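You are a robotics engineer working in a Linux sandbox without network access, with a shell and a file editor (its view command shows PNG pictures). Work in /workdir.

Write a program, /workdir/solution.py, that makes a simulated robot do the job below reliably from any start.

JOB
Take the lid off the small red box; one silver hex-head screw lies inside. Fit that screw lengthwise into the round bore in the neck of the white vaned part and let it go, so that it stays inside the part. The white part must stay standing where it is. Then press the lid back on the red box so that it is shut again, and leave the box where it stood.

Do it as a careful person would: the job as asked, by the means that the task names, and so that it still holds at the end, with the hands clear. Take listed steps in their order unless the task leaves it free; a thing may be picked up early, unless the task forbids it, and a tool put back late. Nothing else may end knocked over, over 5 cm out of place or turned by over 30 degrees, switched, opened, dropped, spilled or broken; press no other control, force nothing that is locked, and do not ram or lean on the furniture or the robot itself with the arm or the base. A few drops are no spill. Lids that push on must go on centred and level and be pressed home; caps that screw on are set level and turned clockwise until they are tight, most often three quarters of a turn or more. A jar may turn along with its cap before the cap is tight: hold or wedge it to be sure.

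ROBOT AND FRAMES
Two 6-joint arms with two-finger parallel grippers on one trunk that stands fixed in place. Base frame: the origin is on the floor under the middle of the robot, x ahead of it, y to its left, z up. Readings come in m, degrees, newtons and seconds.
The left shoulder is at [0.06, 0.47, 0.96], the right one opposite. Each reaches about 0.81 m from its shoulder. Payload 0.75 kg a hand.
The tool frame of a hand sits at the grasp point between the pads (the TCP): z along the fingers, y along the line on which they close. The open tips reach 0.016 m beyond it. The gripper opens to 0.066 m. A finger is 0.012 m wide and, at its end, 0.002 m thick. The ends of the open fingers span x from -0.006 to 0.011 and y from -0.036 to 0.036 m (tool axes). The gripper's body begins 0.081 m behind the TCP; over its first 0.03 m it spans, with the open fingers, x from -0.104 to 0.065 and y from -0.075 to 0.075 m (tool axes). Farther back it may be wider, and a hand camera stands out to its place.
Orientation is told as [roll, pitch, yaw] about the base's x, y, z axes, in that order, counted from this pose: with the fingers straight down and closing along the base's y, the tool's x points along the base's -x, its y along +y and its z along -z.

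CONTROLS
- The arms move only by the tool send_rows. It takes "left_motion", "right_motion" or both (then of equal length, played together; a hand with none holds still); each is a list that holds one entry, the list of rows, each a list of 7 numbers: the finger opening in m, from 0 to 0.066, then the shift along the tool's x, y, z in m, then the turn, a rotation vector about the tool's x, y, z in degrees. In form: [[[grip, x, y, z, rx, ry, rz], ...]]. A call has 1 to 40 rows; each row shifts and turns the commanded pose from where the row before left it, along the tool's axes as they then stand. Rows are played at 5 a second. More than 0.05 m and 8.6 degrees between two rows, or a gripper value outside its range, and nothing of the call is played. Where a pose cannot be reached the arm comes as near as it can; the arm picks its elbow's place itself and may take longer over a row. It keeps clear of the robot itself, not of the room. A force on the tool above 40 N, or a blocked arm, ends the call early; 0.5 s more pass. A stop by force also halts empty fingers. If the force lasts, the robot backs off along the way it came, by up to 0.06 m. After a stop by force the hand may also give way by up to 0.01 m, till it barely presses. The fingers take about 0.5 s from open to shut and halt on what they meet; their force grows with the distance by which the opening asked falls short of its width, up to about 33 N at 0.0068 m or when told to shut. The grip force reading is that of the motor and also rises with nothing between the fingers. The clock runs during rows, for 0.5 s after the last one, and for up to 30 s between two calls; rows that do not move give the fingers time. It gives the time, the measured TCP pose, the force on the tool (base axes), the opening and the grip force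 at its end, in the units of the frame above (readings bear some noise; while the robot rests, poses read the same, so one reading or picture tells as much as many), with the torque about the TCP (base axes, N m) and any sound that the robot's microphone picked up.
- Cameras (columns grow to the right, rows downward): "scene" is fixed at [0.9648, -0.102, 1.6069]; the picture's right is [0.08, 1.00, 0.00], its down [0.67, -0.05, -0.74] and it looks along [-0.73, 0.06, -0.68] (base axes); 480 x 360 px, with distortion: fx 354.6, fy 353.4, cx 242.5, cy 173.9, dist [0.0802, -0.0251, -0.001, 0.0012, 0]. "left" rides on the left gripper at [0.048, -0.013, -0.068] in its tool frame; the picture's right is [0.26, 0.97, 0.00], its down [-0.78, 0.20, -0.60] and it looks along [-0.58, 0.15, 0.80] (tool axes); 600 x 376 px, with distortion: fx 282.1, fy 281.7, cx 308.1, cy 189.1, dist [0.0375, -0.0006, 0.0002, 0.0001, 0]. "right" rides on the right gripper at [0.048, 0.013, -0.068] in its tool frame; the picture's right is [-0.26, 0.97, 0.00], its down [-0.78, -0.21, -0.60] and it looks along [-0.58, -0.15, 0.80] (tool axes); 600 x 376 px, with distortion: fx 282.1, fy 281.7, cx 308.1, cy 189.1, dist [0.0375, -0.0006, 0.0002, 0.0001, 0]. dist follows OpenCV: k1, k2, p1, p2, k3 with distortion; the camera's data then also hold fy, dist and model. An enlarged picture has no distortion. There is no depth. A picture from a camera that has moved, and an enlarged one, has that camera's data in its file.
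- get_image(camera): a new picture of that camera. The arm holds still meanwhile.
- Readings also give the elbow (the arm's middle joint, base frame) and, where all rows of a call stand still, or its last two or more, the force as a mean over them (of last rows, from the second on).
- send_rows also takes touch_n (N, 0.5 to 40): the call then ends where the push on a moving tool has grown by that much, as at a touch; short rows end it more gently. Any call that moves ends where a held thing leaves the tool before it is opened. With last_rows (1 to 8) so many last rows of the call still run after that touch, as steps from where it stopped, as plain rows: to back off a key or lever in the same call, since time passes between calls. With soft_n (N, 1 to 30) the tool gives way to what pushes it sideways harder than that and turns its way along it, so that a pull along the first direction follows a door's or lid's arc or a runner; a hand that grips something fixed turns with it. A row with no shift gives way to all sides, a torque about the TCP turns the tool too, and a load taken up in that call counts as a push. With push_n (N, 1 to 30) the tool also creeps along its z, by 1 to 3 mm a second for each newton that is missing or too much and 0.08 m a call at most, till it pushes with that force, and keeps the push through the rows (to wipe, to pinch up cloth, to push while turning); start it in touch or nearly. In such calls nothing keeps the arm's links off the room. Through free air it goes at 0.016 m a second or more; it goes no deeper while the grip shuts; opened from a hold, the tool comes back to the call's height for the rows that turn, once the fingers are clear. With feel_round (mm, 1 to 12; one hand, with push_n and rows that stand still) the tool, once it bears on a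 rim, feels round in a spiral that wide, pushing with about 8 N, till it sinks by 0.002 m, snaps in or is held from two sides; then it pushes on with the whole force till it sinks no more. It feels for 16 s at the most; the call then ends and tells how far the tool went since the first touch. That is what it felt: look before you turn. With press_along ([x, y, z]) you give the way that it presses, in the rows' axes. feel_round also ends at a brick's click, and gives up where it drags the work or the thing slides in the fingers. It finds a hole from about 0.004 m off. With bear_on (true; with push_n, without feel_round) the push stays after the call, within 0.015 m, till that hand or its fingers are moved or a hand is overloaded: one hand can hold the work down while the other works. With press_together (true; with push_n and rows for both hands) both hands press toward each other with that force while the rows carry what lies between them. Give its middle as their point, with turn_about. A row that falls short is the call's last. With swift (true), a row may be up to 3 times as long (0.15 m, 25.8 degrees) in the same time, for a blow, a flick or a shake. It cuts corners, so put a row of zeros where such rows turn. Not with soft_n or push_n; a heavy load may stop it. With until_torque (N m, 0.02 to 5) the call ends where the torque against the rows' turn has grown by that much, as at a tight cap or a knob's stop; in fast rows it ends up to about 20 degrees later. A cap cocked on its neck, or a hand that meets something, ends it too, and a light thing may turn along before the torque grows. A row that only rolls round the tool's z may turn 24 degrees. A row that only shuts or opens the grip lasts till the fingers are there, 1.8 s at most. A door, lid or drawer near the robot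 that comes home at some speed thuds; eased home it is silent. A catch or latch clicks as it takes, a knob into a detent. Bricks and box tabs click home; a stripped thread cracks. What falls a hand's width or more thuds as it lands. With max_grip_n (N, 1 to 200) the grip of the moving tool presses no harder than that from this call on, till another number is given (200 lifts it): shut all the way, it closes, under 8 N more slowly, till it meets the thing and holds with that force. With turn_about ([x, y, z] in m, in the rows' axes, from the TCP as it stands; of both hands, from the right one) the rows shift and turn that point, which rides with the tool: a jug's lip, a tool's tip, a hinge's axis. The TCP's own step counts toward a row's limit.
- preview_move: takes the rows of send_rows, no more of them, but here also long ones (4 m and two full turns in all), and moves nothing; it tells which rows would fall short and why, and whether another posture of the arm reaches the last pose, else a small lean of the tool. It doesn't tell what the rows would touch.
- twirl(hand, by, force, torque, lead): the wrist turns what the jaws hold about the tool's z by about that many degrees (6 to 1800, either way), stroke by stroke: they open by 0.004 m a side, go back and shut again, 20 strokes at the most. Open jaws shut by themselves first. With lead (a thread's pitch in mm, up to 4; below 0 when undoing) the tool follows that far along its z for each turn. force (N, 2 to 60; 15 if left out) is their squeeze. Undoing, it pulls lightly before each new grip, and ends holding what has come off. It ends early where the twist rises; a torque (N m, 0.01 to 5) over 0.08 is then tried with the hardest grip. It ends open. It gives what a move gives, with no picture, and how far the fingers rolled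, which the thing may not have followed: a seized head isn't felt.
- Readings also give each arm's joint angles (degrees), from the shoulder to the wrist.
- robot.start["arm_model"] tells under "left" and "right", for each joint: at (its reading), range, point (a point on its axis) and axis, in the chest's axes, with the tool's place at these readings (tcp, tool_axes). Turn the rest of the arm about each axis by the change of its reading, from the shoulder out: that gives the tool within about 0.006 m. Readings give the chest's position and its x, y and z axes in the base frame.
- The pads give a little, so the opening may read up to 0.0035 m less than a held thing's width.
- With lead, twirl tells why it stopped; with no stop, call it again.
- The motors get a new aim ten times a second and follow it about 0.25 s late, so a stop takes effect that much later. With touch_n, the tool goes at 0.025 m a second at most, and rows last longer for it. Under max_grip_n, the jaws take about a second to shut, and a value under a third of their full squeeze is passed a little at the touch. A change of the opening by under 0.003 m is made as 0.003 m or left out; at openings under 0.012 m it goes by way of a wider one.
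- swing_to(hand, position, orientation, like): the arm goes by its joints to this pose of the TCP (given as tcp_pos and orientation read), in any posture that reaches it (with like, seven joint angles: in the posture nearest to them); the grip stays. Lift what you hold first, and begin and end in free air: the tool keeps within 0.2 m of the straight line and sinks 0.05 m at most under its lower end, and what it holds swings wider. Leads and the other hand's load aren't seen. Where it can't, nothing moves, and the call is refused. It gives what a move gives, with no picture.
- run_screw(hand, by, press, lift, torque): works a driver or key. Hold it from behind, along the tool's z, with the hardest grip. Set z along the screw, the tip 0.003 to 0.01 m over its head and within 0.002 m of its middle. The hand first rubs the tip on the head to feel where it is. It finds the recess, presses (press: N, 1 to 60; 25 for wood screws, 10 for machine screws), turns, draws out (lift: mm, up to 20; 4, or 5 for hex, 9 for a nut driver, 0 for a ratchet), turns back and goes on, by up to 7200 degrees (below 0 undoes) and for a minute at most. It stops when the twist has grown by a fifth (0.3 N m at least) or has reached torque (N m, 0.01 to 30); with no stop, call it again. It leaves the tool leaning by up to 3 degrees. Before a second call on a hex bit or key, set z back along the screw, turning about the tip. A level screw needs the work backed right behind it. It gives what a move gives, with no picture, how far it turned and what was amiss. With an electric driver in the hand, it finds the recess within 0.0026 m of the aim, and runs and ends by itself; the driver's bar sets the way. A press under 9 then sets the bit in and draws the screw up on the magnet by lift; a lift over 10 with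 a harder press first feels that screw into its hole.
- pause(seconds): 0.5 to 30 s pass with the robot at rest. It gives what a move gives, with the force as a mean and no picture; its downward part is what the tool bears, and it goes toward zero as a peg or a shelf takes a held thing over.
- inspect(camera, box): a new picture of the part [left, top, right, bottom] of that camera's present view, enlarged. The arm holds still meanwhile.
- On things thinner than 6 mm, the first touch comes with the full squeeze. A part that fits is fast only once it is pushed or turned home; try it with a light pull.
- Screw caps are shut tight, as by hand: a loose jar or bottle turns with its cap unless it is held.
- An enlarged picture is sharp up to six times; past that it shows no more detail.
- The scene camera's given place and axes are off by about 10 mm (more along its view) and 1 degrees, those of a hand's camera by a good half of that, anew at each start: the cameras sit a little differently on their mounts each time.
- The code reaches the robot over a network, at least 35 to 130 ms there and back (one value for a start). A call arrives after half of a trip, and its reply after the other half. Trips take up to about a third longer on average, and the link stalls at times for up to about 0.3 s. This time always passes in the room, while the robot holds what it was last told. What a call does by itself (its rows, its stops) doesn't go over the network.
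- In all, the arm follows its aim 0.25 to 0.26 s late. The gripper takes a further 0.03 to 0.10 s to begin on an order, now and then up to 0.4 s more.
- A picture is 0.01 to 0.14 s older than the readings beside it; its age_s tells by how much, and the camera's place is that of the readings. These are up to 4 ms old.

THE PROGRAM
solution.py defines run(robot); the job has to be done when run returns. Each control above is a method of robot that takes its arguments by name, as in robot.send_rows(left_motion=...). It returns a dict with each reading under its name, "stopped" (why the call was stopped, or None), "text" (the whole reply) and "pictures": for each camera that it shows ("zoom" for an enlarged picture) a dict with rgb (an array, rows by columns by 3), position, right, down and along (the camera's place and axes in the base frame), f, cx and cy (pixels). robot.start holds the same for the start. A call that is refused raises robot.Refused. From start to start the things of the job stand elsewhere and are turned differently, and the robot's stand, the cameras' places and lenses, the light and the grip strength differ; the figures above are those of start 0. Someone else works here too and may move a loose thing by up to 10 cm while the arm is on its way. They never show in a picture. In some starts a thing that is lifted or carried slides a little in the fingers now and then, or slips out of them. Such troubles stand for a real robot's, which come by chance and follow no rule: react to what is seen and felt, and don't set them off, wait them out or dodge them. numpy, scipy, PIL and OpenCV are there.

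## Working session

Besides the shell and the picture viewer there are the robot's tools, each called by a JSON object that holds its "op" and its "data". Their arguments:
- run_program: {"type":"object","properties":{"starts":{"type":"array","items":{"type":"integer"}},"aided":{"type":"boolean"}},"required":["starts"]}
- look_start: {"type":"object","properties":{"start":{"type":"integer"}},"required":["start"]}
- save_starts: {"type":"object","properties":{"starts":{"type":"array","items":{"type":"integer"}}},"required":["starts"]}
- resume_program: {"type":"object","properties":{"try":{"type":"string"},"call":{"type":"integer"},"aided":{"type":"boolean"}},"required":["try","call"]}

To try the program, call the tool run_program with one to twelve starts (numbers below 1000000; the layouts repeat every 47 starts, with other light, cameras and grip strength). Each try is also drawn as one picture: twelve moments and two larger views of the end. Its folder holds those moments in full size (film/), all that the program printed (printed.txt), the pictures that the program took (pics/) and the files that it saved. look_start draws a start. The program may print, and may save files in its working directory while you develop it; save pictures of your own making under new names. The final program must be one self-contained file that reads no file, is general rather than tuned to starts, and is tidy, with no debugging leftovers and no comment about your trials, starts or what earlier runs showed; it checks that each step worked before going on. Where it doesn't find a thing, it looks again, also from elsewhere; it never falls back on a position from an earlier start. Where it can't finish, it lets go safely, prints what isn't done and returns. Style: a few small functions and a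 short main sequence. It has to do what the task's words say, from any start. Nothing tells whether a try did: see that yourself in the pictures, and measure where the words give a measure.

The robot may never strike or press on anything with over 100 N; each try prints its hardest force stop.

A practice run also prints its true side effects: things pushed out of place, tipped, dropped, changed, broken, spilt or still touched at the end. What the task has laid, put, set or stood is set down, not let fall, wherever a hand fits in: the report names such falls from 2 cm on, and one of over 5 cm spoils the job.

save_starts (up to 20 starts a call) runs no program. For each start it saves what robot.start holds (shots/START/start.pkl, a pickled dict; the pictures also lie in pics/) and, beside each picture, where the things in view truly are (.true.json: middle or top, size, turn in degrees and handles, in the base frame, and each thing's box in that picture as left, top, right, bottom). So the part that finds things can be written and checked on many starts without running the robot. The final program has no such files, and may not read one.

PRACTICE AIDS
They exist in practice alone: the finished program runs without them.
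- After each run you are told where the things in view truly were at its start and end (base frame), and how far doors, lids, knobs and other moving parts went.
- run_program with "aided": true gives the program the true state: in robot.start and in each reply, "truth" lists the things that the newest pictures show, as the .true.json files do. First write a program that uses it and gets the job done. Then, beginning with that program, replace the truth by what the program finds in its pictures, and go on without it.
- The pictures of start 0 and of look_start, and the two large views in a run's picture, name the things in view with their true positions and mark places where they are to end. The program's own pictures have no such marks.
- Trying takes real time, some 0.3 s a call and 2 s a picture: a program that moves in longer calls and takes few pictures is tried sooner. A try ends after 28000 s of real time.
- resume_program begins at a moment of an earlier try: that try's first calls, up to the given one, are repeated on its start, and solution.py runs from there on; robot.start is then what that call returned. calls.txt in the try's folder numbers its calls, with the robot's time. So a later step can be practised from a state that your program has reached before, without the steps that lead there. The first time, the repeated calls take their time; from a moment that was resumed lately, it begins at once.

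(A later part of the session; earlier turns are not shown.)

```bash
cd /workdir; ls; ls dev dev/src; wc -l dev/src/*; ls runs | tail -20
```

```text
dev
pics
runs
shots
solution.py
start0
dev:
V.pkl
a1.py
a2.py
a3.py
a4.py
a5.py
a6.py
b1.py
b2.py
b3.py
b4.py
b5.py
b6.py
b7.py
build.sh
c1.py
cal_021_start0.pkl
cal_021_start1.pkl
cal_021_start10.pkl
cal_021_start17.pkl
cal_021_start21.pkl
cal_021_start27.pkl
cal_021_start3.pkl
cal_021_start33.pkl
cal_021_start42.pkl
cal_021_start43.pkl
cal_021_start5.pkl
d1.py
d2.py
debug.py
e1.py
e10.py
e11.py
e12.py
e13.py
e14.py
e15.py
e2.py
e3.py
e4.py
e5.py
e6.py
e7.py
e8.py
e9.py
ed.py
geo.py
hands.png
kin.py
lay.py
lib0.py
lib1.py
lk.py
mk.sh
mk1.sh
mont.py
off.py
p1.py
p2.py
pall.sh
rs.py
scenes0.png
scenes1.png
scenes2.png
src
t.py
t_collect.py
v.png
vis.py
x0.py
x1.py

dev/src:
a_base.py
b_see.py
c_room.py
d_plan.py
e_look.py
f_job.py
  340 dev/src/a_base.py
  238 dev/src/b_see.py
  159 dev/src/c_room.py
  120 dev/src/d_plan.py
  113 dev/src/e_look.py
  222 dev/src/f_job.py
 1192 total
056_start1
057_start1
058_start1
059_start1
060_start1
061_start1
062_start1
063_start1
064_start1
065_start1
066_start1
067_start0
067_start2
067_start3
067_start4
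067_start5
067_start6
068_start2
069_start5
070_start3
```

```bash
cd /workdir; cat dev/src/a_base.py; cat dev/src/f_job.py
```

```text
"""Open the red box, drop its screw into the bore of the white part, and shut the box again."""
from itertools import permutations, product

import cv2
import numpy as np
from numpy.linalg import inv, norm
from scipy.ndimage import distance_transform_edt, map_coordinates
from scipy.optimize import least_squares
from scipy.spatial import cKDTree
from scipy.spatial.transform import Rotation

TABLE = 0.78                          # height of the bench; all lengths in m
BOX = np.array([0.0375, 0.055, 0.045])    # half width, half length, height
LID = np.array([0.0395, 0.057, 0.003])
HANDLE = np.array([0.005, 0.025, 0.020])
FLOOR, WALL = 0.004, 0.003            # thickness of the box's floor and walls
SCREW, HEAD = 0.058, 0.017            # the screw's length, and its head across the flats
PART_TOP, NECK, BORE = TABLE + 0.16, 0.029, 0.0215
OPEN = 0.066
TIP = np.array([0.003, 0.0, 0.016])   # middle of the fingertips in the tool frame
X, Y, Z = np.eye(3)
DOWN = np.diag([-1.0, 1.0, -1.0])     # the tool's axes with the fingers straight down
NOTHING = np.zeros((0, 3))
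STIFFNESS = np.degrees([2.9, 4.3, 4.5, 1.05, 0.95, 1.0])    # of the joints, in N m/rad


class Trouble(Exception):
    """A step did not work out; it may be tried again."""


# ---------------------------------------------------------------- geometry

def frame(rotation=np.eye(3), position=(0, 0, 0)):
    pose = np.eye(4)
    pose[:3, :3], pose[:3, 3] = rotation, position
    return pose


def turn(axis, degrees):
    return cv2.Rodrigues(np.radians(degrees) * np.asarray(axis, float))[0]


def spin(rotation):
    return Rotation.from_matrix(rotation).as_rotvec()


def shifted(pose, by):
    return frame(pose[:3, :3], pose[:3, 3] + by)


def apply(pose, points):
    return np.asarray(points) @ pose[:3, :3].T + pose[:3, 3]


def standing(x, y, yaw=0.0, z=TABLE):
    return frame(turn(Z, yaw), (x, y, z))


def yaw_of(pose):
    return np.degrees(np.arctan2(pose[1, 0], pose[0, 0]))


def distance(a, b):
    return norm(a[:3, 3] - b[:3, 3])


def pointing(azimuth, lean, roll=0.0):
    """Tool axes with the fingers leaning out of the vertical toward an azimuth."""
    return turn(Z, azimuth) @ turn(Y, -lean) @ DOWN @ turn(Z, roll)


def tip_at(rotation, point):
    return frame(rotation, point - rotation @ TIP)


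def between(a, b, share):
    w = spin(a[:3, :3].T @ b[:3, :3])
    return frame(a[:3, :3] @ cv2.Rodrigues(w * share)[0], a[:3, 3] + share * (b[:3, 3] - a[:3, 3]))


def steps(a, b, length, degrees):
    angle = np.degrees(norm(spin(a[:3, :3].T @ b[:3, :3])))
    n = int(max(distance(a, b) / length, angle / degrees)) + 1
    return [between(a, b, (i + 1) / n) for i in range(n)]


# ---------------------------------------------------------------- the arms

class Hand:
    """One arm. q is what its motors read; pose is where the tool truly is, once calibrated."""

    def __init__(self, robot, name):
        self.robot, self.name = robot, name
        model, joints = robot.start["arm_model"][name], [0, 1, 3, 4, 5, 6]
        chest = frame(np.transpose(robot.start["chest axes"]), robot.start["chest position"])
        self.points = apply(chest, np.array(model["point"])[joints])
        axes = np.array(model["axis"])[joints] @ chest[:3, :3].T
        self.axes = axes / norm(axes, axis=1, keepdims=True)
        self.twists = np.zeros((6, 4, 4))
        self.twists[:, :3, :3] = np.cross(np.eye(3), self.axes[:, None])
        self.twists[:, :3, 3] = np.cross(self.points, self.axes)
        self.rest = np.radians(model["at"])[joints]
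        self.limits = np.radians(model["range"])[joints]
        self.tool = chest @ frame(Rotation.from_matrix(np.transpose(model["tool_axes"])).as_matrix(), model["tcp"])
        self.side = np.sign(self.points[1, 1])
        self.error = self.usual_error = np.zeros(6)
        self.read(robot.start)
        self.aim, self.grip, self.load = self.fk(self.q), OPEN, NOTHING
        self.mount = inv(self.aim) @ camera_pose(robot.start["pictures"][name])
        self.camera = self.mount

    def links(self, q):
        a = (q - self.rest)[:, None, None]
        links = np.eye(4) + np.sin(a) * self.twists + (1 - np.cos(a)) * (self.twists @ self.twists)
        for i in range(1, 6):
            links[i] = links[i - 1] @ links[i]
        return links

    def fk(self, q):
        return self.links(q)[5] @ self.tool

    def pivots(self, q):
        links = self.links(q)
        rotate = lambda v: np.einsum("nij,nj->ni", links[:, :3, :3], v)
        return rotate(self.points) + links[:, :3, 3], rotate(self.axes)

    def jacobian(self, q, point):
        points, axes = self.pivots(q)
        return np.vstack([np.cross(axes, point - points).T, axes.T])

    def ik(self, goal, q):
        for _ in range(40):
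            pose = self.fk(q)
            miss = np.r_[goal[:3, 3] - pose[:3, 3], spin(goal[:3, :3] @ pose[:3, :3].T)]
            if norm(miss) < 1e-5:
                break
            J = self.jacobian(q, pose[:3, 3])
            step = np.linalg.solve(J.T @ J + 1e-5 * np.eye(6), J.T @ miss)
            q = q + step * min(1, 0.4 / np.abs(step).max())
        return q

    def lags(self, q):
        """How far each joint rests from its command under the hand's weight, and trails it by friction."""
        load = self.jacobian(q, apply(self.fk(q), -0.13 * Z))[2]
        return (np.radians([0, 0.27, -0.38, 0, 0, 0] + [0, 3.6, 0, 6, 2.8, 0] * load),
                np.radians([0.21, 0.17, 0.54, 0.18, 0.3, 0.25] + [0, 2.26, 0, 3.2, 0, 0] * np.abs(load)))

    def reaches(self, goal):
        return 0.25 < norm(goal[:3, 3] - 0.2 * goal[:3, 2] - self.points[1]) < 0.592

    def azimuth(self, point):
        return np.degrees(np.arctan2(point[1] - self.points[1, 1], point[0] - self.points[1, 0]))

    def posture(self, goal):
        """True joint angles for a pose, elbow up and forearm little rolled; None if there are none."""
        if not self.reaches(goal):
            return None
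        base = np.radians(self.azimuth(goal[:3, 3] - 0.2 * goal[:3, 2])) * self.axes[0, 2]
        for bend, roll in product((1.0, -0.5), (0, 2, -2)):
            q = self.ik(goal, np.array([base, 0.4, 1.4, 0, bend, roll]))
            if np.cos(q[3]) < 0:
                q[3:] = q[3] + np.pi, -q[4], q[5] + np.pi
            q = (q + np.pi) % (2 * np.pi) - np.pi
            if np.abs(self.fk(q) - goal).max() < 1e-3 and q[2] > 0.3:
                return q if np.all((self.limits - (q - self.usual_error)[:, None]) * [-1, 1] > 0.1) else None
        return None

    def read(self, reply):
        value = lambda key: reply[f"{self.name}_{key}"]
        rotation = Rotation.from_euler("xyz", value("orientation"), degrees=True).as_matrix() @ DOWN
        self.q = self.ik(frame(rotation, value("tcp_pos")), np.radians(np.delete(value("joint angles"), 2)))
        self.width = value("width")

    @property
    def angles(self):
        return self.q + self.error

    @property
    def pose(self):
        return self.fk(self.angles)

    @property
    def command(self):
        return self.ik(self.aim, self.q)

    def settle(self, q):
        """Let the robot itself swing to these joint readings, so that the commanded pose is known again."""
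        self.aim = self.fk(q)
        orientation = Rotation.from_matrix(self.aim[:3, :3] @ DOWN).as_euler("xyz", degrees=True)
        self.read(self.robot.swing_to(hand=self.name, position=self.aim[:3, 3].tolist(), orientation=orientation.tolist(),
                                      like=np.insert(np.degrees(q), 2, 0).tolist()))

    def rows(self, path):
        """Rows that lead the commanded pose along a path of joint angles."""
        rows = []
        for q in path:
            for pose in steps(self.aim, self.fk(q), 0.045, 8):
                step, self.aim = inv(self.aim) @ pose, pose
                rows.append([self.grip, *step[:3, 3].tolist(), *np.degrees(spin(step[:3, :3])).tolist()])
        return rows

    def play(self, path, **options):
        return play({self: path}, **options)

    def move(self, goal, step=0.02, trim=0):
        """Go straight to a pose, leading each joint by its lag; then trim what is left, so many times."""
        q, lag, path = self.q, self.command - self.q, []
        for pose in steps(self.pose, goal, step, 250 * step):
            last, q = q, self.ik(pose, q + self.error) - self.error
            sag, friction = self.lags(q)
            lag = lag + np.clip(np.abs(q - last) / 7e-4, 0, 1) * (sag + friction * np.sign(q - last) - lag)
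            path.append(q + lag)
        self.play(path)
        for _ in range(trim):
            if distance(self.pose, goal) < 0.0007:
                break
            miss, lag = q - self.q, self.command - self.q
            lead = np.where(miss > 0, np.maximum(lag, sag + 0.7 * friction), np.minimum(lag, sag - 0.7 * friction))
            self.play([np.where(np.abs(miss) > 5e-4, q + lead, self.q + lag)])

    def swing(self, *postures):
        """Go by the joints through these postures."""
        path, last = [self.command], self.q
        for q in np.array(postures) - self.error:
            sag, friction = self.lags(q)
            end, last = q + sag + friction * np.sign(q - last), q
            path += list(np.linspace(path[-1], end, int(np.abs(end - path[-1]).sum() / 0.12) + 2)[1:])
        self.play(path[1:])

    def pushing(self, force, point):
        """How far the command must lead the joints for the hand to exert this force at a point."""
        bend = self.jacobian(self.angles, point)[:3].T @ force / STIFFNESS
        sag, friction = self.lags(self.q)
        return bend + sag + friction * np.clip(bend / 0.005, -1, 1)

    def relax(self):
        self.play([self.q + self.lags(self.q)[0]])

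    def jaws(self, width):
        if width != self.grip:
            self.grip = width
            self.play([self.command])

    def look(self):
        return View(self.robot.get_image(camera=self.name)["pictures"][self.name], self)


def play(paths, **options):
    """Play a path on each given hand, together; gives the sounds heard. A stop is a Trouble."""
    rows = {hand: hand.rows(path) for hand, path in paths.items()}
    count, heard = max(map(len, rows.values())), ""
    for hand in rows:
        rows[hand] += [[hand.grip] + [0.0] * 6] * (count - len(rows[hand]))
    for first in range(0, count, 40):
        reply = hand.robot.send_rows(**{f"{h.name}_motion": [r[first:first + 40]] for h, r in rows.items()}, **options)
        heard += " ".join(line for line in reply["text"].splitlines() if "heard" in line)
        for hand in rows:
            hand.read(reply)
            hand.aim = hand.fk(hand.q) if reply["stopped"] else hand.aim
        if reply["stopped"]:
            raise Trouble(reply["stopped"])
        if "out of reach" in reply["text"]:
            for hand in rows:
                hand.settle(hand.q)
            raise Trouble("an arm fell short of its way")
    return heard


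# ---------------------------------------------------------------- pictures

def camera_pose(picture):
    axes = np.transpose([picture["right"], picture["down"], picture["along"]])
    return frame(Rotation.from_matrix(axes).as_matrix(), picture["position"])


class View:
    """A hand camera's picture, freed of distortion, with the joint angles at which it was taken."""

    def __init__(self, picture, hand):
        f = picture["f"]
        self.K = np.array([[f, 0, picture["cx"]], [0, picture.get("fy", f), picture["cy"]], [0, 0, 1]])
        self.size = np.array(picture["rgb"].shape[1::-1])
        maps = cv2.initUndistortRectifyMap(self.K, np.array(picture.get("dist", [0.0] * 5)), None, self.K,
                                           self.size.tolist(), cv2.CV_32FC1)
        self.rgb = cv2.remap(picture["rgb"].astype(np.float32), *maps, cv2.INTER_LINEAR, borderMode=cv2.BORDER_REPLICATE)
        self.grey = cv2.GaussianBlur(self.rgb[..., 1], (0, 0), 0.7)
        self.valid = (np.min(maps, 0) > 2) & (maps[0] < self.size[0] - 3) & (maps[1] < self.size[1] - 3)
        self.hand, self.width = hand, hand.width
        self.q = hand.ik(camera_pose(picture) @ inv(hand.mount), hand.q)

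    @property
    def pose(self):
        return self.hand.fk(self.q + self.hand.error) @ self.hand.camera

    def project(self, points, pose=None):
        p = apply(inv(self.pose if pose is None else pose), points) @ self.K.T
        return p[..., :2] / np.maximum(p[..., 2:], 0.005)

    def onto(self, pixels, z):
        """Where the rays of these pixels meet the level plane at height z."""
        pose = self.pose
        rays = np.c_[pixels, np.ones(len(pixels))] @ (pose[:3, :3] @ inv(self.K)).T
        return pose[:3, 3] + rays * (z - pose[2, 3]) / np.minimum(rays[:, 2:], -1e-3)

    def covered(self, points, margin=2):
        """Mask of what a convex body, given by its points, covers of the picture."""
        mask, points = np.zeros(self.valid.shape, np.uint8), points[apply(inv(self.pose), points)[:, 2] > 0.015]
        if len(points) > 2:
            cv2.fillConvexPoly(mask, cv2.convexHull(self.project(points).astype(np.int32)), 1)
        return cv2.dilate(mask, np.ones((2 * margin + 1,) * 2)) > 0

    def clear(self, bodies=()):
        """Mask of the pixels that are hidden neither by this hand's fingers nor by the given bodies."""
        tool = self.pose @ inv(self.hand.camera)
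        fingers = [self.covered(apply(tool, finger_points(self.width, [side]))) for side in (1, -1)]
        return self.valid & ~np.any(fingers + [self.covered(body, 6) for body in bodies], 0)


def sample(image, pixels, order=1):
    return map_coordinates(image.astype(np.float32), [pixels[..., 1], pixels[..., 0]], order=order)


def normals_of(tangents):
    return tangents[..., ::-1] * [1, -1] / (norm(tangents, axis=-1, keepdims=True) + 1e-9)


def fit_edges(grey, usable, contour, x, spread):
    """Adjust x till a contour lies on dark-to-bright edges; gives x and the share of it that does."""
    first = x
    for reach in (5, 3, 2):
        pixels, normals = contour(x)
        probes = pixels[:, None] + normals[:, None] * np.arange(-reach, reach + 0.1, 0.25)[:, None]
        rise = sample(grey, probes + 0.7 * normals[:, None]) - sample(grey, probes - 0.7 * normals[:, None])
        found = probes[np.arange(len(pixels)), rise.argmax(1)]
        good = (rise.max(1) > 4) & (sample(usable, probes, 0).min(1) > 0)
        misses = lambda y: ((contour(y)[0] - found) * normals).sum(1)[good]
        x = least_squares(lambda y: np.r_[misses(y), 0.5 * (y - first) / spread], x,
                          loss="cauchy", f_scale=0.5, x_scale=spread, max_nfev=15).x
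    return x, (np.abs(misses(x)) < 0.8).sum() / len(pixels)


# ---------------------------------------------------------------- the steps of the job

def withdraw(hand, length=0.06):
    """Draw the hand back along its fingers."""
    hand.move(shifted(hand.pose, -length * hand.pose[:3, 2]))


def let_go(hand, width=OPEN):
    hand.relax()
    hand.jaws(width)
    hand.load = NOTHING
    withdraw(hand)


def take_handle(cell, hand, name, grip):
    """Pinch the handle of the shut box or of the loose lid by its ends."""
    goal = lambda: (cell.lid if name == "lid" else lid_on(cell.box)) @ grip
    locate(cell, hand, name, goal()[:3, :3], 0.17)
    hand.move(shifted(goal(), -0.03 * goal()[:3, 2]), trim=1)
    hand.move(goal(), 0.008, trim=2)
    note("  at handle", (hand.pose - goal())[:3, 3] * 1e3)  # dbg
    hand.relax()
    hand.jaws(0)
    note("  gripped", hand.width, state())  # dbg
    if abs(hand.width - 2 * HANDLE[1]) > 0.005:
        raise Trouble("the fingers missed the handle")


def carry_box(cell, hand, stand):
    """Carry the shut box by its handle, just above the bench, to a new place."""
    grip = inv(cell.box) @ hand.pose
    hand.move(shifted(hand.pose, 0.005 * Z), 0.005)
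    hand.move(shifted(stand @ grip, 0.005 * Z), 0.012)
    hand.move(stand @ grip, 0.005, trim=1)
    cell.box = stand


def pull_apart(lifter, holder, inward):
    """Press the box's wall against the grip on its handle and draw the lid up, harder and harder."""
    rest, point = {hand: hand.q for hand in (lifter, holder)}, apply(holder.pose, TIP)
    for push, lift in LADDER:
        force = push * inward - lift * Z
        heard = play({hand: np.linspace(hand.command, rest[hand] + hand.pushing(sign * force, point), 3)[1:]
                      for hand, sign in ((lifter, -1), (holder, 1))})
        note("  pull", push, lift, heard, (apply(holder.pose, TIP) - point) * 1e3, (lifter.pose - lifter.fk(rest[lifter] + lifter.error))[:3, 3] * 1e3, state())  # dbg
        if "pop" in heard:
            return True
        if norm(apply(holder.pose, TIP) - point) > 0.02:
            break
    return False


LADDER = ((5, 0), (7, 1.5), (9, 3), (11, 4.5), (13, 6), (15, 8), (17, 10))


def take_lid_off(cell):
    """One hand takes the lid's handle, the other holds the box back by its end wall."""
    lifter, grip, stand, (push, inward) = opening_plan(cell)
    holder = cell.other(lifter)
    note("plan", lifter.name, (stand - cell.box)[:2, 3], round(yaw_of(stand)), np.degrees(holder.posture(stand @ push)))  # dbg
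    check_part(cell, lifter, lifter.posture(lid_on(cell.box) @ grip))
    take_handle(cell, lifter, "box", grip)
    cell.home = cell.box if cell.home is None else cell.home
    if distance(cell.box, stand) > 0.015 or abs(yaw_of(inv(stand) @ cell.box)) > 8:
        carry_box(cell, lifter, stand)
    check_part(cell, holder, holder.posture(stand @ push))
    locate(cell, holder, "box", (cell.box @ push)[:3, :3], 0.22)
    holder.jaws(0)
    holder.move(cell.box @ shifted(push, -0.012 * inward), trim=1)
    holder.move(cell.box @ push, 0.005, trim=1)
    inward = cell.box[:3, :3] @ inward
    popped = pull_apart(lifter, holder, inward)
    snapshot(cell)  # dbg
    if popped:
        cell.shut = False
        lifter.move(shifted(lifter.pose, 0.025 * Z), 0.01)
    holder.move(shifted(holder.pose, -0.02 * inward + 0.005 * Z), 0.01)
    withdraw(holder, 0.03)
    park(cell, holder)
    if not popped:
        raise Trouble("the lid did not come off")
    lay_lid(cell, lifter, grip)


def lay_lid(cell, hand, grip):
    """Lay the lid that a hand holds on a bare place of the bench."""
    grip = inv(fit_held_lid(hand.look(), inv(grip)))
    spot = lid_spot(cell, hand, grip)
    hand.move(shifted(hand.pose, (TABLE + 0.085 - hand.pose[2, 3]) * Z))
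    hand.load = apply(inv(grip), LID_POINTS)
    travel(cell, hand, hand.posture(shifted(spot @ grip, 0.03 * Z)))
    hand.move(shifted(spot @ grip, -0.002 * Z), 0.006)
    note("  lid laid", state())  # dbg
    cell.lid = spot
    let_go(hand)


def screw_in_box(cell, view):
    """The screw's pose in the frame of the open box, if this view shows both."""
    found = recognise(view, OPEN_BOX, cell.box, in_the_way(cell, view.hand, "box"))
    if found is None:
        return None
    cell.box, view.hand.error = found[:2]
    inside = view.covered(apply(cell.box, slab(*BOX[:2] - WALL, 0.003, [BOX[2]])), 0)
    floor = view.covered(apply(cell.box, slab(*BOX[:2] - WALL, 0.003, [FLOOR, HEAD])), 0)
    screw = find_screw(view, TABLE + FLOOR, inside & floor & view.clear())
    return None if screw is None else inv(cell.box) @ screw


def take_screw(cell):
    """Find the screw in the box and pick it up by its shank; gives the hand and its grip."""
    looker = min(cell.hands, key=lambda hand: norm(hand.points[1] - cell.box[:3, 3]))
    park(cell, cell.other(looker))
    screw = search(cell, looker, apply(cell.box, 0.02 * Z), lambda view: screw_in_box(cell, view), TABLE + 0.08,
                   cost=lambda choice: norm((choice[1] - cell.box[:3, 3]) * [1, 1, 0.3]))
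    if screw is None:
        raise Trouble("the screw is not to be seen")
    note("screw", screw[:2, 3] * 1e3, round(yaw_of(screw), 1), state())  # dbg
    for hand in (looker, cell.other(looker)):
        grip = screw_plan(cell, hand, cell.box @ screw, cell.box)
        if grip is not None:
            break
        park(cell, hand)
    else:
        raise Trouble("no hand can both reach the screw and the bore")
    goal = lambda: cell.box @ screw @ grip
    check_part(cell, hand, hand.posture(goal()))
    locate(cell, hand, "box", goal()[:3, :3], 0.17)
    hand.jaws(0.022)
    hand.move(shifted(goal(), -0.05 * goal()[:3, 2]), trim=2)
    snapshot(cell, hand)  # dbg
    hand.move(goal(), 0.006, trim=2)
    note("  at screw", hand.name, (hand.pose - goal())[:3, 3] * 1e3, state())  # dbg
    snapshot(cell, hand)  # dbg
    hand.relax()
    hand.jaws(0)
    note("  gripped", hand.width, state())  # dbg
    if not 0.004 < hand.width < HEAD + 0.003:
        raise Trouble("the fingers missed the screw")
    hand.load = apply(inv(grip), SCREW_POINTS)
    hand.move(shifted(hand.pose, 0.065 * Z), 0.01)
    snapshot(cell, hand)  # dbg
    return hand, grip


def fit_screw(cell):
    """Lower the screw into the bore and let it go."""
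    hand, grip = take_screw(cell)
    pose, depth = insertion(cell, hand, grip)
    check_part(cell, hand, hand.posture(mouth_view(hand, pose, cell.mouth)), 1)
    travel(cell, hand, hand.posture(mouth_view(hand, pose, cell.mouth)))
    mouth = find_mouth(hand.look(), cell.mouth, 0.03, in_the_way(cell, hand))
    if mouth is None:
        raise Trouble("the bore is not to be seen")
    hand.move(shifted(pose, mouth + (depth + 0.012) * Z), trim=2)
    note("  over bore", mouth * 1e3, state())  # dbg
    snapshot(cell, hand)  # dbg
    hand.move(shifted(pose, mouth), 0.006, trim=1)
    note("  in bore", hand.width, state())  # dbg
    snapshot(cell, hand)  # dbg
    hand.relax()
    hand.jaws(0.035)
    hand.load = NOTHING
    note("  released", state())  # dbg
    hand.move(shifted(hand.pose, 0.02 * Z - 0.05 * hand.pose[:3, 2]))
    park(cell, hand)


def press_lid_on(cell):
    """Take the lid from the bench, centre it over the box and press till it snaps."""
    for hand in sorted(cell.hands, key=lambda hand: norm(hand.points[1] - cell.box[:3, 3])):
        ways = [(grip, turned) for grip in handle_grips(cell, hand, cell.lid) for turned in (frame(), frame(turn(Z, 180)))
                if handle_posture(cell, hand, lid_on(cell.box) @ turned, grip) is not None
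                and abs(yaw_of(inv(cell.lid) @ cell.box @ turned)) < 120]
        if ways:
            break
    else:
        raise Trouble("no hand reaches both the lid and the box")
    (grip, turned), seat = ways[0], lambda: lid_on(cell.box) @ turned
    park(cell, cell.other(hand))
    check_part(cell, hand, hand.posture(seat() @ grip))
    locate(cell, hand, "box", (seat() @ grip)[:3, :3], 0.17)
    error_at_box = hand.error
    take_handle(cell, hand, "lid", grip)
    hand.move(shifted(hand.pose, 0.03 * Z), 0.01)
    grip, cell.lid = inv(fit_held_lid(hand.look(), inv(grip))), None
    hand.load, hand.error = apply(inv(grip), LID_POINTS), error_at_box
    travel(cell, hand, hand.posture(shifted(seat() @ grip, 0.04 * Z)))
    hand.move(shifted(seat() @ grip, 0.004 * Z), 0.01, trim=2)
    note("  over box", (hand.pose - seat() @ grip)[:3, 3] * 1e3, state())  # dbg
    hand.move(seat() @ grip, 0.004)
    rest = hand.q
    for force in (4, 8, 12, 17, 23):
        heard = hand.play([rest + hand.pushing(-force * Z, apply(hand.pose @ inv(grip), 0 * Z))] * 2)
        note("  press", force, heard, state())  # dbg
        if "snap" in heard:
            cell.shut = True
            break
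    hand.relax()
    if cell.shut:
        carry_box(cell, hand, cell.home)
    let_go(hand)
    park(cell, hand)
    note("end", state())  # dbg


def run(robot):
    robot = watch(robot)  # dbg
    cell = Cell(robot)
    for hand in cell.hands:
        hand.settle(hand.posture(home(hand)))
    for step in (survey, take_lid_off, fit_screw, press_lid_on):
      for attempt in range(3):
        try:
            step(cell)
            note("done", step.__name__, state())  # dbg
            break
        except Trouble as trouble:
            print("Not done:", step.__name__, trouble)
            if "moved" not in str(trouble) and "where it was" not in str(trouble) or min(h.grip for h in cell.hands) < 0.01:
                return
```

```bash
cd /workdir; cat dev/src/b_see.py; cat dev/src/c_room.py
```

```text
# ---------------------------------------------------------------- the red box and its lid

def slab(half_x, half_y, radius, heights):
    """The corners of an upright block with rounded vertical edges."""
    angles = np.linspace(0, np.pi / 2, 4)
    corner = np.c_[half_x + radius * (np.cos(angles) - 1), half_y + radius * (np.sin(angles) - 1)]
    return np.array([[sx * x, sy * y, z] for (x, y), sx, sy, z in product(corner, (1, -1), (1, -1), heights)])


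OPEN_BOX = [np.vstack([slab(*BOX[:2], 0.006, (0.002, BOX[2])), slab(*BOX[:2] - 0.0012, 0.006, (0,))])]
LOOSE_LID = [slab(*LID[:2], 0.001, (0, LID[2])), slab(*HANDLE[:2], 0.002, (LID[2], HANDLE[2] - 0.0005))]
SHUT_BOX = OPEN_BOX + [part + BOX[2] * Z for part in LOOSE_LID]


def redness(view):
    """How red each pixel is once the colour cast is taken out, and the mask of the red ones."""
    rgb = cv2.GaussianBlur(view.rgb, (0, 0), 0.7)
    plain = rgb[(rgb.max(2) < 1.7 * rgb.min(2)) & (rgb[..., 1] > 25)]
    if len(plain) > 500:
        rgb = rgb / np.median(plain / plain[:, 1:2], axis=0)
    red = rgb[..., 0] - rgb[..., 1]
    mask = (red > 0.36 * rgb[..., 0]) & (red > 14) & (rgb[..., 0] > 1.15 * rgb[..., 2])
    return red, cv2.morphologyEx(mask.astype(np.uint8), cv2.MORPH_OPEN, np.ones((3, 3), np.uint8))


def red_patches(view, hidden=()):
    """Each sizeable red patch: its convex hull, and those points of its outline that are true edges."""
    (red, mask), clear, patches = redness(view), view.clear(hidden), []
    for contour in cv2.findContours(mask * clear, cv2.RETR_EXTERNAL, cv2.CHAIN_APPROX_NONE)[0]:
        if cv2.contourArea(contour) < 400:
            continue
        hull, pixels = cv2.convexHull(contour), contour[:, 0].astype(float)
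        normals = -normals_of(np.roll(pixels, -3, 0) - np.roll(pixels, 3, 0))
        probes = pixels[:, None] + normals[:, None] * np.arange(-3, 3.1, 0.25)[:, None]
        levels = sample(red, probes)
        inside = np.clip((levels - levels[:, -1:]) / (levels[:, :1] - levels[:, -1:] + 1e-6), 0, 1).mean(1)
        edge = pixels + normals * (6.25 * inside - 3.125)[:, None]
        dent = np.array([cv2.pointPolygonTest(hull, tuple(p), True) for p in pixels])
        good = (sample(clear, probes[:, -1], 0) > 0) & (dent < 0.04 * np.sqrt(cv2.contourArea(hull)))
        if good.sum() > 30:
            patches.append((hull[:, 0], edge[good][::1 + good.sum() // 150]))
    return patches


def outline_misses(view, camera, pixels, shape):
    """Signed distances in pixels from the silhouette of a shape, seen from a camera pose in its frame."""
    misses = []
    for part in shape:
        corners = view.project(part, camera)
        hull = corners[cv2.convexHull(corners.astype(np.float32), returnPoints=False)[:, 0]]
        normals = normals_of(np.roll(hull, -1, 0) - hull)
        misses.append((pixels @ normals.T - (hull * normals).sum(1)).max(1))
    return np.min(misses, 0)


def robust_fit(misses, x, spread, scales):
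    first = x
    for scale in scales:
        x = least_squares(lambda y: np.r_[misses(y), scale * np.tanh((y - first) / spread / 3) * 3], x,
                          loss="cauchy", f_scale=scale, x_scale=spread, max_nfev=20).x
    return x


def fit_red(sightings, shape, pose):
    """Fit the place of a red thing together with the joint errors of the arms that saw it.
    Gives its pose, those errors, and by how many pixels the worst of the outlines misses."""
    hands = list(dict.fromkeys(view.hand for view, _ in sightings))
    errors = lambda x: dict(zip(hands, x[3:].reshape(-1, 6)))
    place = lambda x: standing(*x[:3], pose[2, 3])

    def misses(x):
        return [outline_misses(view, inv(place(x)) @ view.hand.fk(view.q + errors(x)[view.hand]) @ view.hand.camera,
                               pixels, shape) for view, pixels in sightings]

    x = robust_fit(lambda x: np.concatenate(misses(x)), np.r_[pose[:2, 3], yaw_of(pose), np.ravel([h.usual_error for h in hands])],
                   np.r_[0.03, 0.03, 15, [0.02] * 6 * len(hands)], (20, 5, 2, 0.7))
    return place(x), errors(x), max(np.percentile(np.abs(m), 70) for m in misses(x))


def recognise(view, shape, near=None, hidden=()):
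    """The pose, joint errors and edge points of the red patch that has this shape; None if there is none."""
    corners, fits = np.vstack(shape), []
    for hull, pixels in red_patches(view, hidden):
        middle = view.onto(hull, TABLE + corners[:, 2].mean()).mean(0)
        if norm(middle - (view.pose if near is None else near)[:3, 3]) > (0.8 if near is None else 0.16):
            continue
        for yaw in (0, 60, -60):
            pose, errors, miss = fit_red([(view, pixels)], shape, standing(*middle[:2], yaw + (0 if near is None else yaw_of(near))))
            seen = view.project(apply(pose, corners), view.hand.fk(view.q + errors[view.hand]) @ view.hand.camera)
            share = cv2.contourArea(hull) / cv2.contourArea(cv2.convexHull(seen.astype(np.float32)))
            if miss < 1.2 and 0.6 < share < 1.15 and np.abs(errors[view.hand] - view.hand.usual_error).max() < 0.12:
                fits.append((miss, pose, errors[view.hand], pixels))
                if miss < 0.5:
                    break
    return min(fits, key=lambda fit: fit[0])[1:] if fits else None


def fit_held_lid(view, expected):
    """The lid's pose in the frame of the hand that holds it."""
    patches = red_patches(view)
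    if not patches:
        raise Trouble("the lid is not in the hand")
    pixels = max(patches, key=lambda patch: cv2.contourArea(patch[0]))[1]
    grasp = frame(position=HANDLE[2] / 2 * Z)
    place = lambda x: expected @ grasp @ frame(cv2.Rodrigues(x[3:])[0], x[:3]) @ inv(grasp)
    misses = lambda x: outline_misses(view, inv(place(x)) @ view.hand.camera, pixels, LOOSE_LID[:1])
    x = robust_fit(misses, np.zeros(6), np.array([0.004, 0.003, 0.004, 0.04, 0.08, 0.08]), (20, 5, 2, 0.7))
    note("held lid", x[:3] * 1e3, np.degrees(x[3:]), np.percentile(np.abs(misses(x)), [50, 70, 90]))  # dbg
    if np.median(np.abs(misses(x))) > 1.5:
        raise Trouble("the lid is not in the hand")
    return place(x)


def find_screw(view, floor, mask):
    """The pose of the bright, screw-sized streak within a mask, lying at this height; its head is toward +y."""
    light = cv2.GaussianBlur(view.rgb.min(2), (0, 0), 0.8)
    if mask.sum() < 500:
        return None
    bright = ((light > 1.5 * np.median(light[mask]) + 12) & mask).astype(np.uint8)
    count, labels = cv2.connectedComponents(cv2.morphologyEx(bright, cv2.MORPH_CLOSE, np.ones((7, 7))))
    found = []
    for label in range(1, count):
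        points = view.onto(np.argwhere(labels == label)[:, ::-1], floor + HEAD / 2)[:, :2]
        if len(points) > 60:
            axes = np.linalg.svd(points - points.mean(0), full_matrices=False)[2]
            along, across = axes @ points.T
            low, high = np.percentile(along, [0.5, 99.5])
            breadth = np.ptp(np.percentile(across, [2, 98]))
            note("   streak", round(high - low, 4), round(breadth, 4), len(points))  # dbg
            if abs(high - low - SCREW) < 0.014 and 0.004 < breadth < 0.026:
                middle = np.array([(low + high) / 2, np.median(across)]) @ axes
                head = axes[0] * np.sign(across[along > (low + high) / 2].std() - across[along < (low + high) / 2].std())
                found.append((abs(high - low - SCREW), standing(*middle, np.degrees(np.arctan2(-head[0], head[1])), floor)))
    return min(found, key=lambda item: item[0])[1] if found else None


# ---------------------------------------------------------------- the white part and the bench

def circle(radius, z, count=36):
    angles = np.linspace(0, 2 * np.pi, count, endpoint=False)
    return np.c_[radius * np.cos(angles), radius * np.sin(angles), np.full(count, z)]


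def grid(low, high, gap):
    xs, ys = np.meshgrid(np.arange(low[0], high[0], gap), np.arange(low[1], high[1], gap), indexing="ij")
    return np.dstack([xs, ys, np.zeros_like(xs)])


def spot_mouth(view, around, span, hidden):
    """The likeliest place of the white part's mouth in a view, and how well it stands out there."""
    places, clear = grid(around[:2] - span, around[:2] + span, 0.003).reshape(-1, 1, 3), view.clear(hidden)
    places = places[sample(clear, view.project(places[:, 0] + PART_TOP * Z), 0) > 0]
    if len(places) == 0:
        return around, 0
    light = np.log(cv2.GaussianBlur(view.rgb.min(2), (0, 0), 1.2) + 15)
    light = np.where(clear, light - np.median(light[clear]), 0)
    ring = lambda image, radius, z: sample(image, view.project(places + circle(radius, z, 16)))
    rim = ring(light, (NECK + BORE) / 2, PART_TOP)
    edges = sum(np.minimum(rim - ring(light, radius, PART_TOP), 0.4).mean(1) for radius in (BORE - 0.005, NECK + 0.005))
    foot = np.median(ring(light, 0.035, TABLE + 0.075) + 1 - ring(clear, 0.035, TABLE + 0.075), 1)
    score = edges * np.maximum(np.minimum(np.median(rim, 1), foot + 0.4), 0)
    return places[score.argmax(), 0] + PART_TOP * Z, score.max()


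def find_mouth(view, around, span, hidden=()):
    """The middle of the bore's mouth, from the two edges of its bright rim; None if it does not show."""
    def contour(x):
        pixels = [view.project(x + circle(radius, 0, 60)) for radius in (BORE, NECK)]
        normals = [side * normals_of(np.roll(p, -1, 0) - np.roll(p, 1, 0)) for p, side in zip(pixels, (-1, 1))]
        return np.vstack(pixels), np.vstack(normals)

    mouth, score = spot_mouth(view, around, span, hidden)
    if score < 0.15:
        span < 0.2 and note("   no mouth", round(score, 2))  # dbg
        return None
    mouth, share = fit_edges(view.grey, view.clear(hidden), contour, mouth, np.array([0.02, 0.02, 0.008]))
    note("   mouth", mouth * 1e3, round(score, 2), round(share, 2))  # dbg
    return mouth if share > 0.45 and abs(mouth[2] - PART_TOP) < 0.025 else None


CELL = 0.005
BENCH = grid((0.1, -0.6), (0.8, 0.65), CELL) + TABLE * Z


def bare_bench(view, seeds, box):
    """Which cells of BENCH a view shows as the smooth surface that runs round the seed points, or as the box."""
    soft = cv2.GaussianBlur(np.log(view.grey + 20), (0, 0), 1.2)
    smooth = (np.hypot(*np.gradient(soft)) < 0.012) & view.clear()
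    labels = cv2.connectedComponents(cv2.erode(smooth.astype(np.uint8), np.ones((3, 3))))[1]
    votes = np.bincount(sample(labels, view.project(seeds), 0).astype(int))
    bench = np.isin(labels, [label for label in np.flatnonzero(votes >= 6) if label]) | view.covered(box) & view.clear()
    return sample(cv2.dilate(bench.astype(np.uint8), np.ones((7, 7))), view.project(BENCH), 0) > 0


def map_bench(views, box, mouth):
    """Two maps of distances: to whatever is not bare bench, and to the large unknown things that stand on it."""
    seeds = np.vstack([box[:3, 3] + circle(0.08, 0), [p for p in circle(0.07, TABLE) + mouth * [1, 1, 0] if p[0] > mouth[0]]])
    bare = np.any([bare_bench(view, seeds, apply(box, np.vstack(SHUT_BOX))) for view in views], 0)
    wider_than = lambda mask, size: cv2.morphologyEx(mask.astype(np.uint8), cv2.MORPH_OPEN, cv2.getStructuringElement(
        cv2.MORPH_ELLIPSE, (int(size / CELL),) * 2)) > 0
    taken = wider_than(~bare, 0.016)
    tall = wider_than(taken & (np.cumsum(bare, 0) > 4) & (norm(BENCH[..., :2] - mouth[:2], axis=2) > 0.08), 0.056)
    return [CELL * distance_transform_edt(~mask) for mask in (taken, tall)]


def lookup(distances, points):
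    return map_coordinates(distances, ((points[:, :2] - BENCH[0, 0, :2]) / CELL).T, order=0, mode="nearest")


# ---------------------------------------------------------------- calibration

FINGER_EDGES = np.array([[[17.5, 22.35, -30], [7.98, 2.14, 17.19]], [[7.98, -0.07, 17.19], [-1.85, -0.07, 17.19]],
                         [[-1.85, -0.07, 17.19], [-22.52, 5.62, -40]]]) / 1000


def calibrate_camera(hand, views):
    """Find how the camera really sits on the hand, from the silhouette of the open fingers."""
    view, grey = views[0], np.max([v.grey for v in views], 0)
    points, ahead = [], []
    for side, ((a, b), count) in product((1, -1), zip(FINGER_EDGES + Y * OPEN / 2, (20, 6, 20))):
        line = np.linspace(a, b, count + 2)[1:-1] * [1, side, 1]
        points += list(line)
        ahead += list(line - side * 0.01 * (b - a) * [1, side, 1])
    camera = lambda x: shifted(hand.mount, x[:3]) @ frame(cv2.Rodrigues(x[3:])[0])

    def contour(x):
        pixels = view.project(points, camera(x))
        return pixels, normals_of(view.project(ahead, camera(x)) - pixels)

    grid = np.array(list(product(np.arange(-0.018, 0.0181, 0.0015), repeat=3)))
    pixels, normals = view.project(points - grid[:, None], hand.mount), contour(np.zeros(6))[1]
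    soft = cv2.GaussianBlur(np.log(grey + 10), (0, 0), 1.5)
    rise = np.clip(sample(soft, pixels + 2 * normals) - sample(soft, pixels - 2 * normals), -0.1, 0.4)
    x, share = fit_edges(grey, view.valid, contour, np.r_[grid[rise.mean(1).argmax()], 0, 0, 0], np.repeat([0.005, 0.006], 3))
    if share < 0.4:
        raise Trouble(f"the {hand.name} camera does not show its fingers")
    hand.camera = camera(x)

# ---------------------------------------------------------------- keeping clear

def shell(low, high, gap=0.012):
    """Points over the faces of a block."""
    axes = [np.linspace(a, b, int((b - a) / gap) + 2) for a, b in zip(low, high)]
    points = np.array(list(product(*axes)))
    return points[(np.isclose(points, low) | np.isclose(points, high)).any(1)]


def finger_points(width, sides=(1, -1)):
    z, knots = np.arange(0.016, -0.076, -0.005), [-0.075, -0.047, -0.03, -0.01, 0.016]
    xs = [np.interp(z, knots, v) for v in ([-0.02, -0.03, -0.021, -0.012, -0.003], [0.02, 0.03, 0.021, 0.014, 0.008])]
    ys = [np.interp(z, knots, v) + width / 2 for v in ([0.007, 0.006, 0.004, 0.002, 0], [0.027, 0.027, 0.022, 0.013, 0.002])]
    return np.vstack([np.c_[x, side * y, z] for x, y, side in product(xs, ys, sides)])


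GRIPPER = np.vstack([shell([-0.02, -0.075, -0.098], [0.02, 0.075, -0.075]),
                     shell([-0.105, -0.025, -0.137], [-0.058, 0.025, -0.093]),
                     shell([0.042, -0.03, -0.092], [0.065, 0.03, -0.062]),
                     shell([-0.038, -0.033, -0.23], [0.033, 0.033, -0.09], 0.018)])


OVERHEAD = ([0.51, 0.12, 1.17], [0.57, 0.02, 1.05])    # the scanner and its leads fill the room beyond these corners
SLABS = {"box": np.array([LID[0], LID[1], BOX[2] + HANDLE[2]]), "lid": np.array([LID[0], LID[1], HANDLE[2]])}
LID_POINTS = shell(LID * [-1, -1, 0], LID, 0.02)
SCREW_POINTS = shell([-HEAD / 2, -SCREW / 2, 0.002], [HEAD / 2, SCREW / 2, HEAD], 0.02)
FOREARM = np.array([[radius * c, radius * s, along] for radius, (c, s, _), along in product([0.04], circle(1, 0, 8), np.arange(0, 0.25, 0.03))])


def body(hand, q, width=None):
    """Points over an arm from the forearm to the fingertips."""
    points, axes = hand.pivots(q)
    across = np.cross(axes[2], axes[3])
    forearm = frame(np.c_[axes[2], across, axes[3] * np.sign(axes[3] @ (points[2] - points[4]))], points[4])
    tool = np.vstack([finger_points(hand.grip if width is None else width), GRIPPER])
    return np.vstack([apply(hand.fk(q), tool), apply(forearm, FOREARM)])


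def outside(excess):
    """Signed distance from a solid, given how far each point lies beyond each of its faces."""
    return norm(np.maximum(excess, 0), axis=1) + np.minimum(excess.max(1), 0)


def from_block(points, pose, size):
    p = apply(inv(pose), points)
    return outside(np.c_[np.abs(p[:, :2]) - size[:2], p[:, 2] - size[2], -p[:, 2]]).min()


def from_part(points, mouth):
    """Clearance from the white part: a wide foot and a narrow neck."""
    return min(outside(np.c_[norm(points[:, :2] - mouth[:2], axis=1) - radius, points[:, 2] - mouth[2] + below]).min()
               for radius, below in ((0.05, 0.09), (NECK + 0.003, 0)))


class Cell:
    """The two hands, and what is known of the things on the bench."""

    def __init__(self, robot):
        self.hands = [Hand(robot, "left"), Hand(robot, "right")]
        self.box = self.lid = self.mouth = self.home = self.free = self.tall = None
        self.shut = True

    def other(self, hand):
        return self.hands[hand is self.hands[0]]

    def beside(self, hand, q=None):
        """A function that gives the clearance of points from the other arm, as it stands or at a posture."""
        other = self.other(hand)
        tree = cKDTree(body(other, other.angles if q is None else q))
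        return lambda points: tree.query(points, distance_upper_bound=0.06)[0].min() - 0.008

    def gap(self, points):
        """Clearance from the bench, the things that stand on it (but for the red ones) and what hangs over it."""
        above = points[:, 2] - PART_TOP
        gaps = [(points[:, 2] - TABLE).min() + 0.008] + [np.max(corner - points, axis=1).min() for corner in OVERHEAD]
        if self.tall is None:
            return min(*gaps, above.min())
        return min(*gaps, np.maximum(lookup(self.tall, points), above).min(), from_part(points, self.mouth))

    def red_gap(self, points):
        poses = {"box": self.box, "lid": self.lid}
        return min([from_block(points, pose, SLABS[name]) for name, pose in poses.items() if pose is not None], default=1)

    def room_for(self, pose, margin):
        """Whether the bench is bare under a box or lid at this pose."""
        points = apply(pose, LID_POINTS)
        return lookup(self.free, points).min() > margin and from_part(points, self.mouth) > 0.02

    def posture(self, hand, pose, width, margin=0.015, tips=True, beside=None):
        """Joint angles for a pose, if it is in reach with a bent wrist and clear of things; else None."""
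        q = hand.posture(pose)
        if q is None or abs(q[4]) < 0.25:
            return None
        points = body(hand, q, width)
        points = points if tips else points[norm(points - pose[:3, 3], axis=1) > 0.045]
        return q if min(self.gap(points), (beside or self.beside(hand))(points)) > margin else None


def home(hand):
    return frame(DOWN, (0.27, 0.36 * hand.side, 1.12))


def retreats(hand, q):
    """A posture, and the same with the hand raised and drawn in, more and more."""
    pose = hand.fk(q)
    inward = turn(Z, hand.azimuth(pose[:3, 3])) @ -X
    poses = [shifted(pose, up * Z + back * inward) for up, back in sorted(product((0, 0.06, 0.13, 0.2), (0, 0.08, 0.16)), key=sum)[1:]]
    return [q] + [p for p in map(hand.posture, poses) if p is not None and np.abs(p - q).max() < 1.5]


def travel(cell, hand, goal):
    """Swing to a posture, by way of other postures where things are in the way."""
    if goal is None:
        raise Trouble(f"the {hand.name} hand does not reach")
    beside = cell.beside(hand)

    def gap(q):
        points = np.vstack([body(hand, q), apply(hand.fk(q), hand.load)])
        return min(cell.gap(points), cell.red_gap(points), beside(points))

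    need = min(0.028, gap(hand.angles), max(gap(goal), 0.008)) - 0.004
    clear = lambda a, b: all(gap(q) > need for q in np.linspace(a, b, int(np.abs(b - a).sum() / 0.07) + 2))
    if clear(hand.angles, goal):
        return hand.swing(goal)
    starts, ends = ([q for q in retreats(hand, end) if clear(q, end)] for end in (hand.angles, goal))
    for detour in ([], [hand.posture(home(hand))]):
        for i, j in sorted(product(range(len(starts)), range(len(ends))), key=sum):
            way = [starts[i], *detour, ends[j]]
            if all(map(clear, way, way[1:])):
                return hand.swing(*way[i == 0:], *[goal][:j])
    raise Trouble(f"the {hand.name} hand has no clear way")


def park(cell, hand):
    hand.error = hand.usual_error
    if distance(hand.pose, home(hand)) > 0.04:
        travel(cell, hand, hand.posture(home(hand)))
    hand.jaws(hand.grip if len(hand.load) else OPEN)


def view_pose(hand, rotation, target, length, laden=False):
    """The pose from which the camera sees a target at this distance: between the open fingers, or past a load."""
    ray = turn(X, 15 * hand.side) @ turn(Y, -14) @ Z if laden else turn(Y, -21) @ Z
    return frame(rotation, target - rotation @ (hand.camera[:3, 3] * [1, laden, 1] + length * ray))


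def outlooks(cell, hand, target, lengths, height=TABLE):
    """Clear postures that keep the hand above a height and show a target, each with the camera's place."""
    found = []
    for azimuth, lean, roll in product((-30, 0, 30), (0, 20, 40, 55), (-50, 0, 50, -130, 130)):
        for length in lengths:
            pose = view_pose(hand, pointing(hand.azimuth(target) + azimuth, lean, roll), target, length, len(hand.load) > 0)
            if hand.reaches(pose) and apply(pose, np.vstack([TIP, GRIPPER]))[:, 2].min() > height + 0.03:
                q = cell.posture(hand, pose, hand.grip, 0.03)
                if q is not None and cell.red_gap(body(hand, q)) > 0.03:
                    found.append((q, (pose @ hand.camera)[:3, 3]))
                    break
    return found
```

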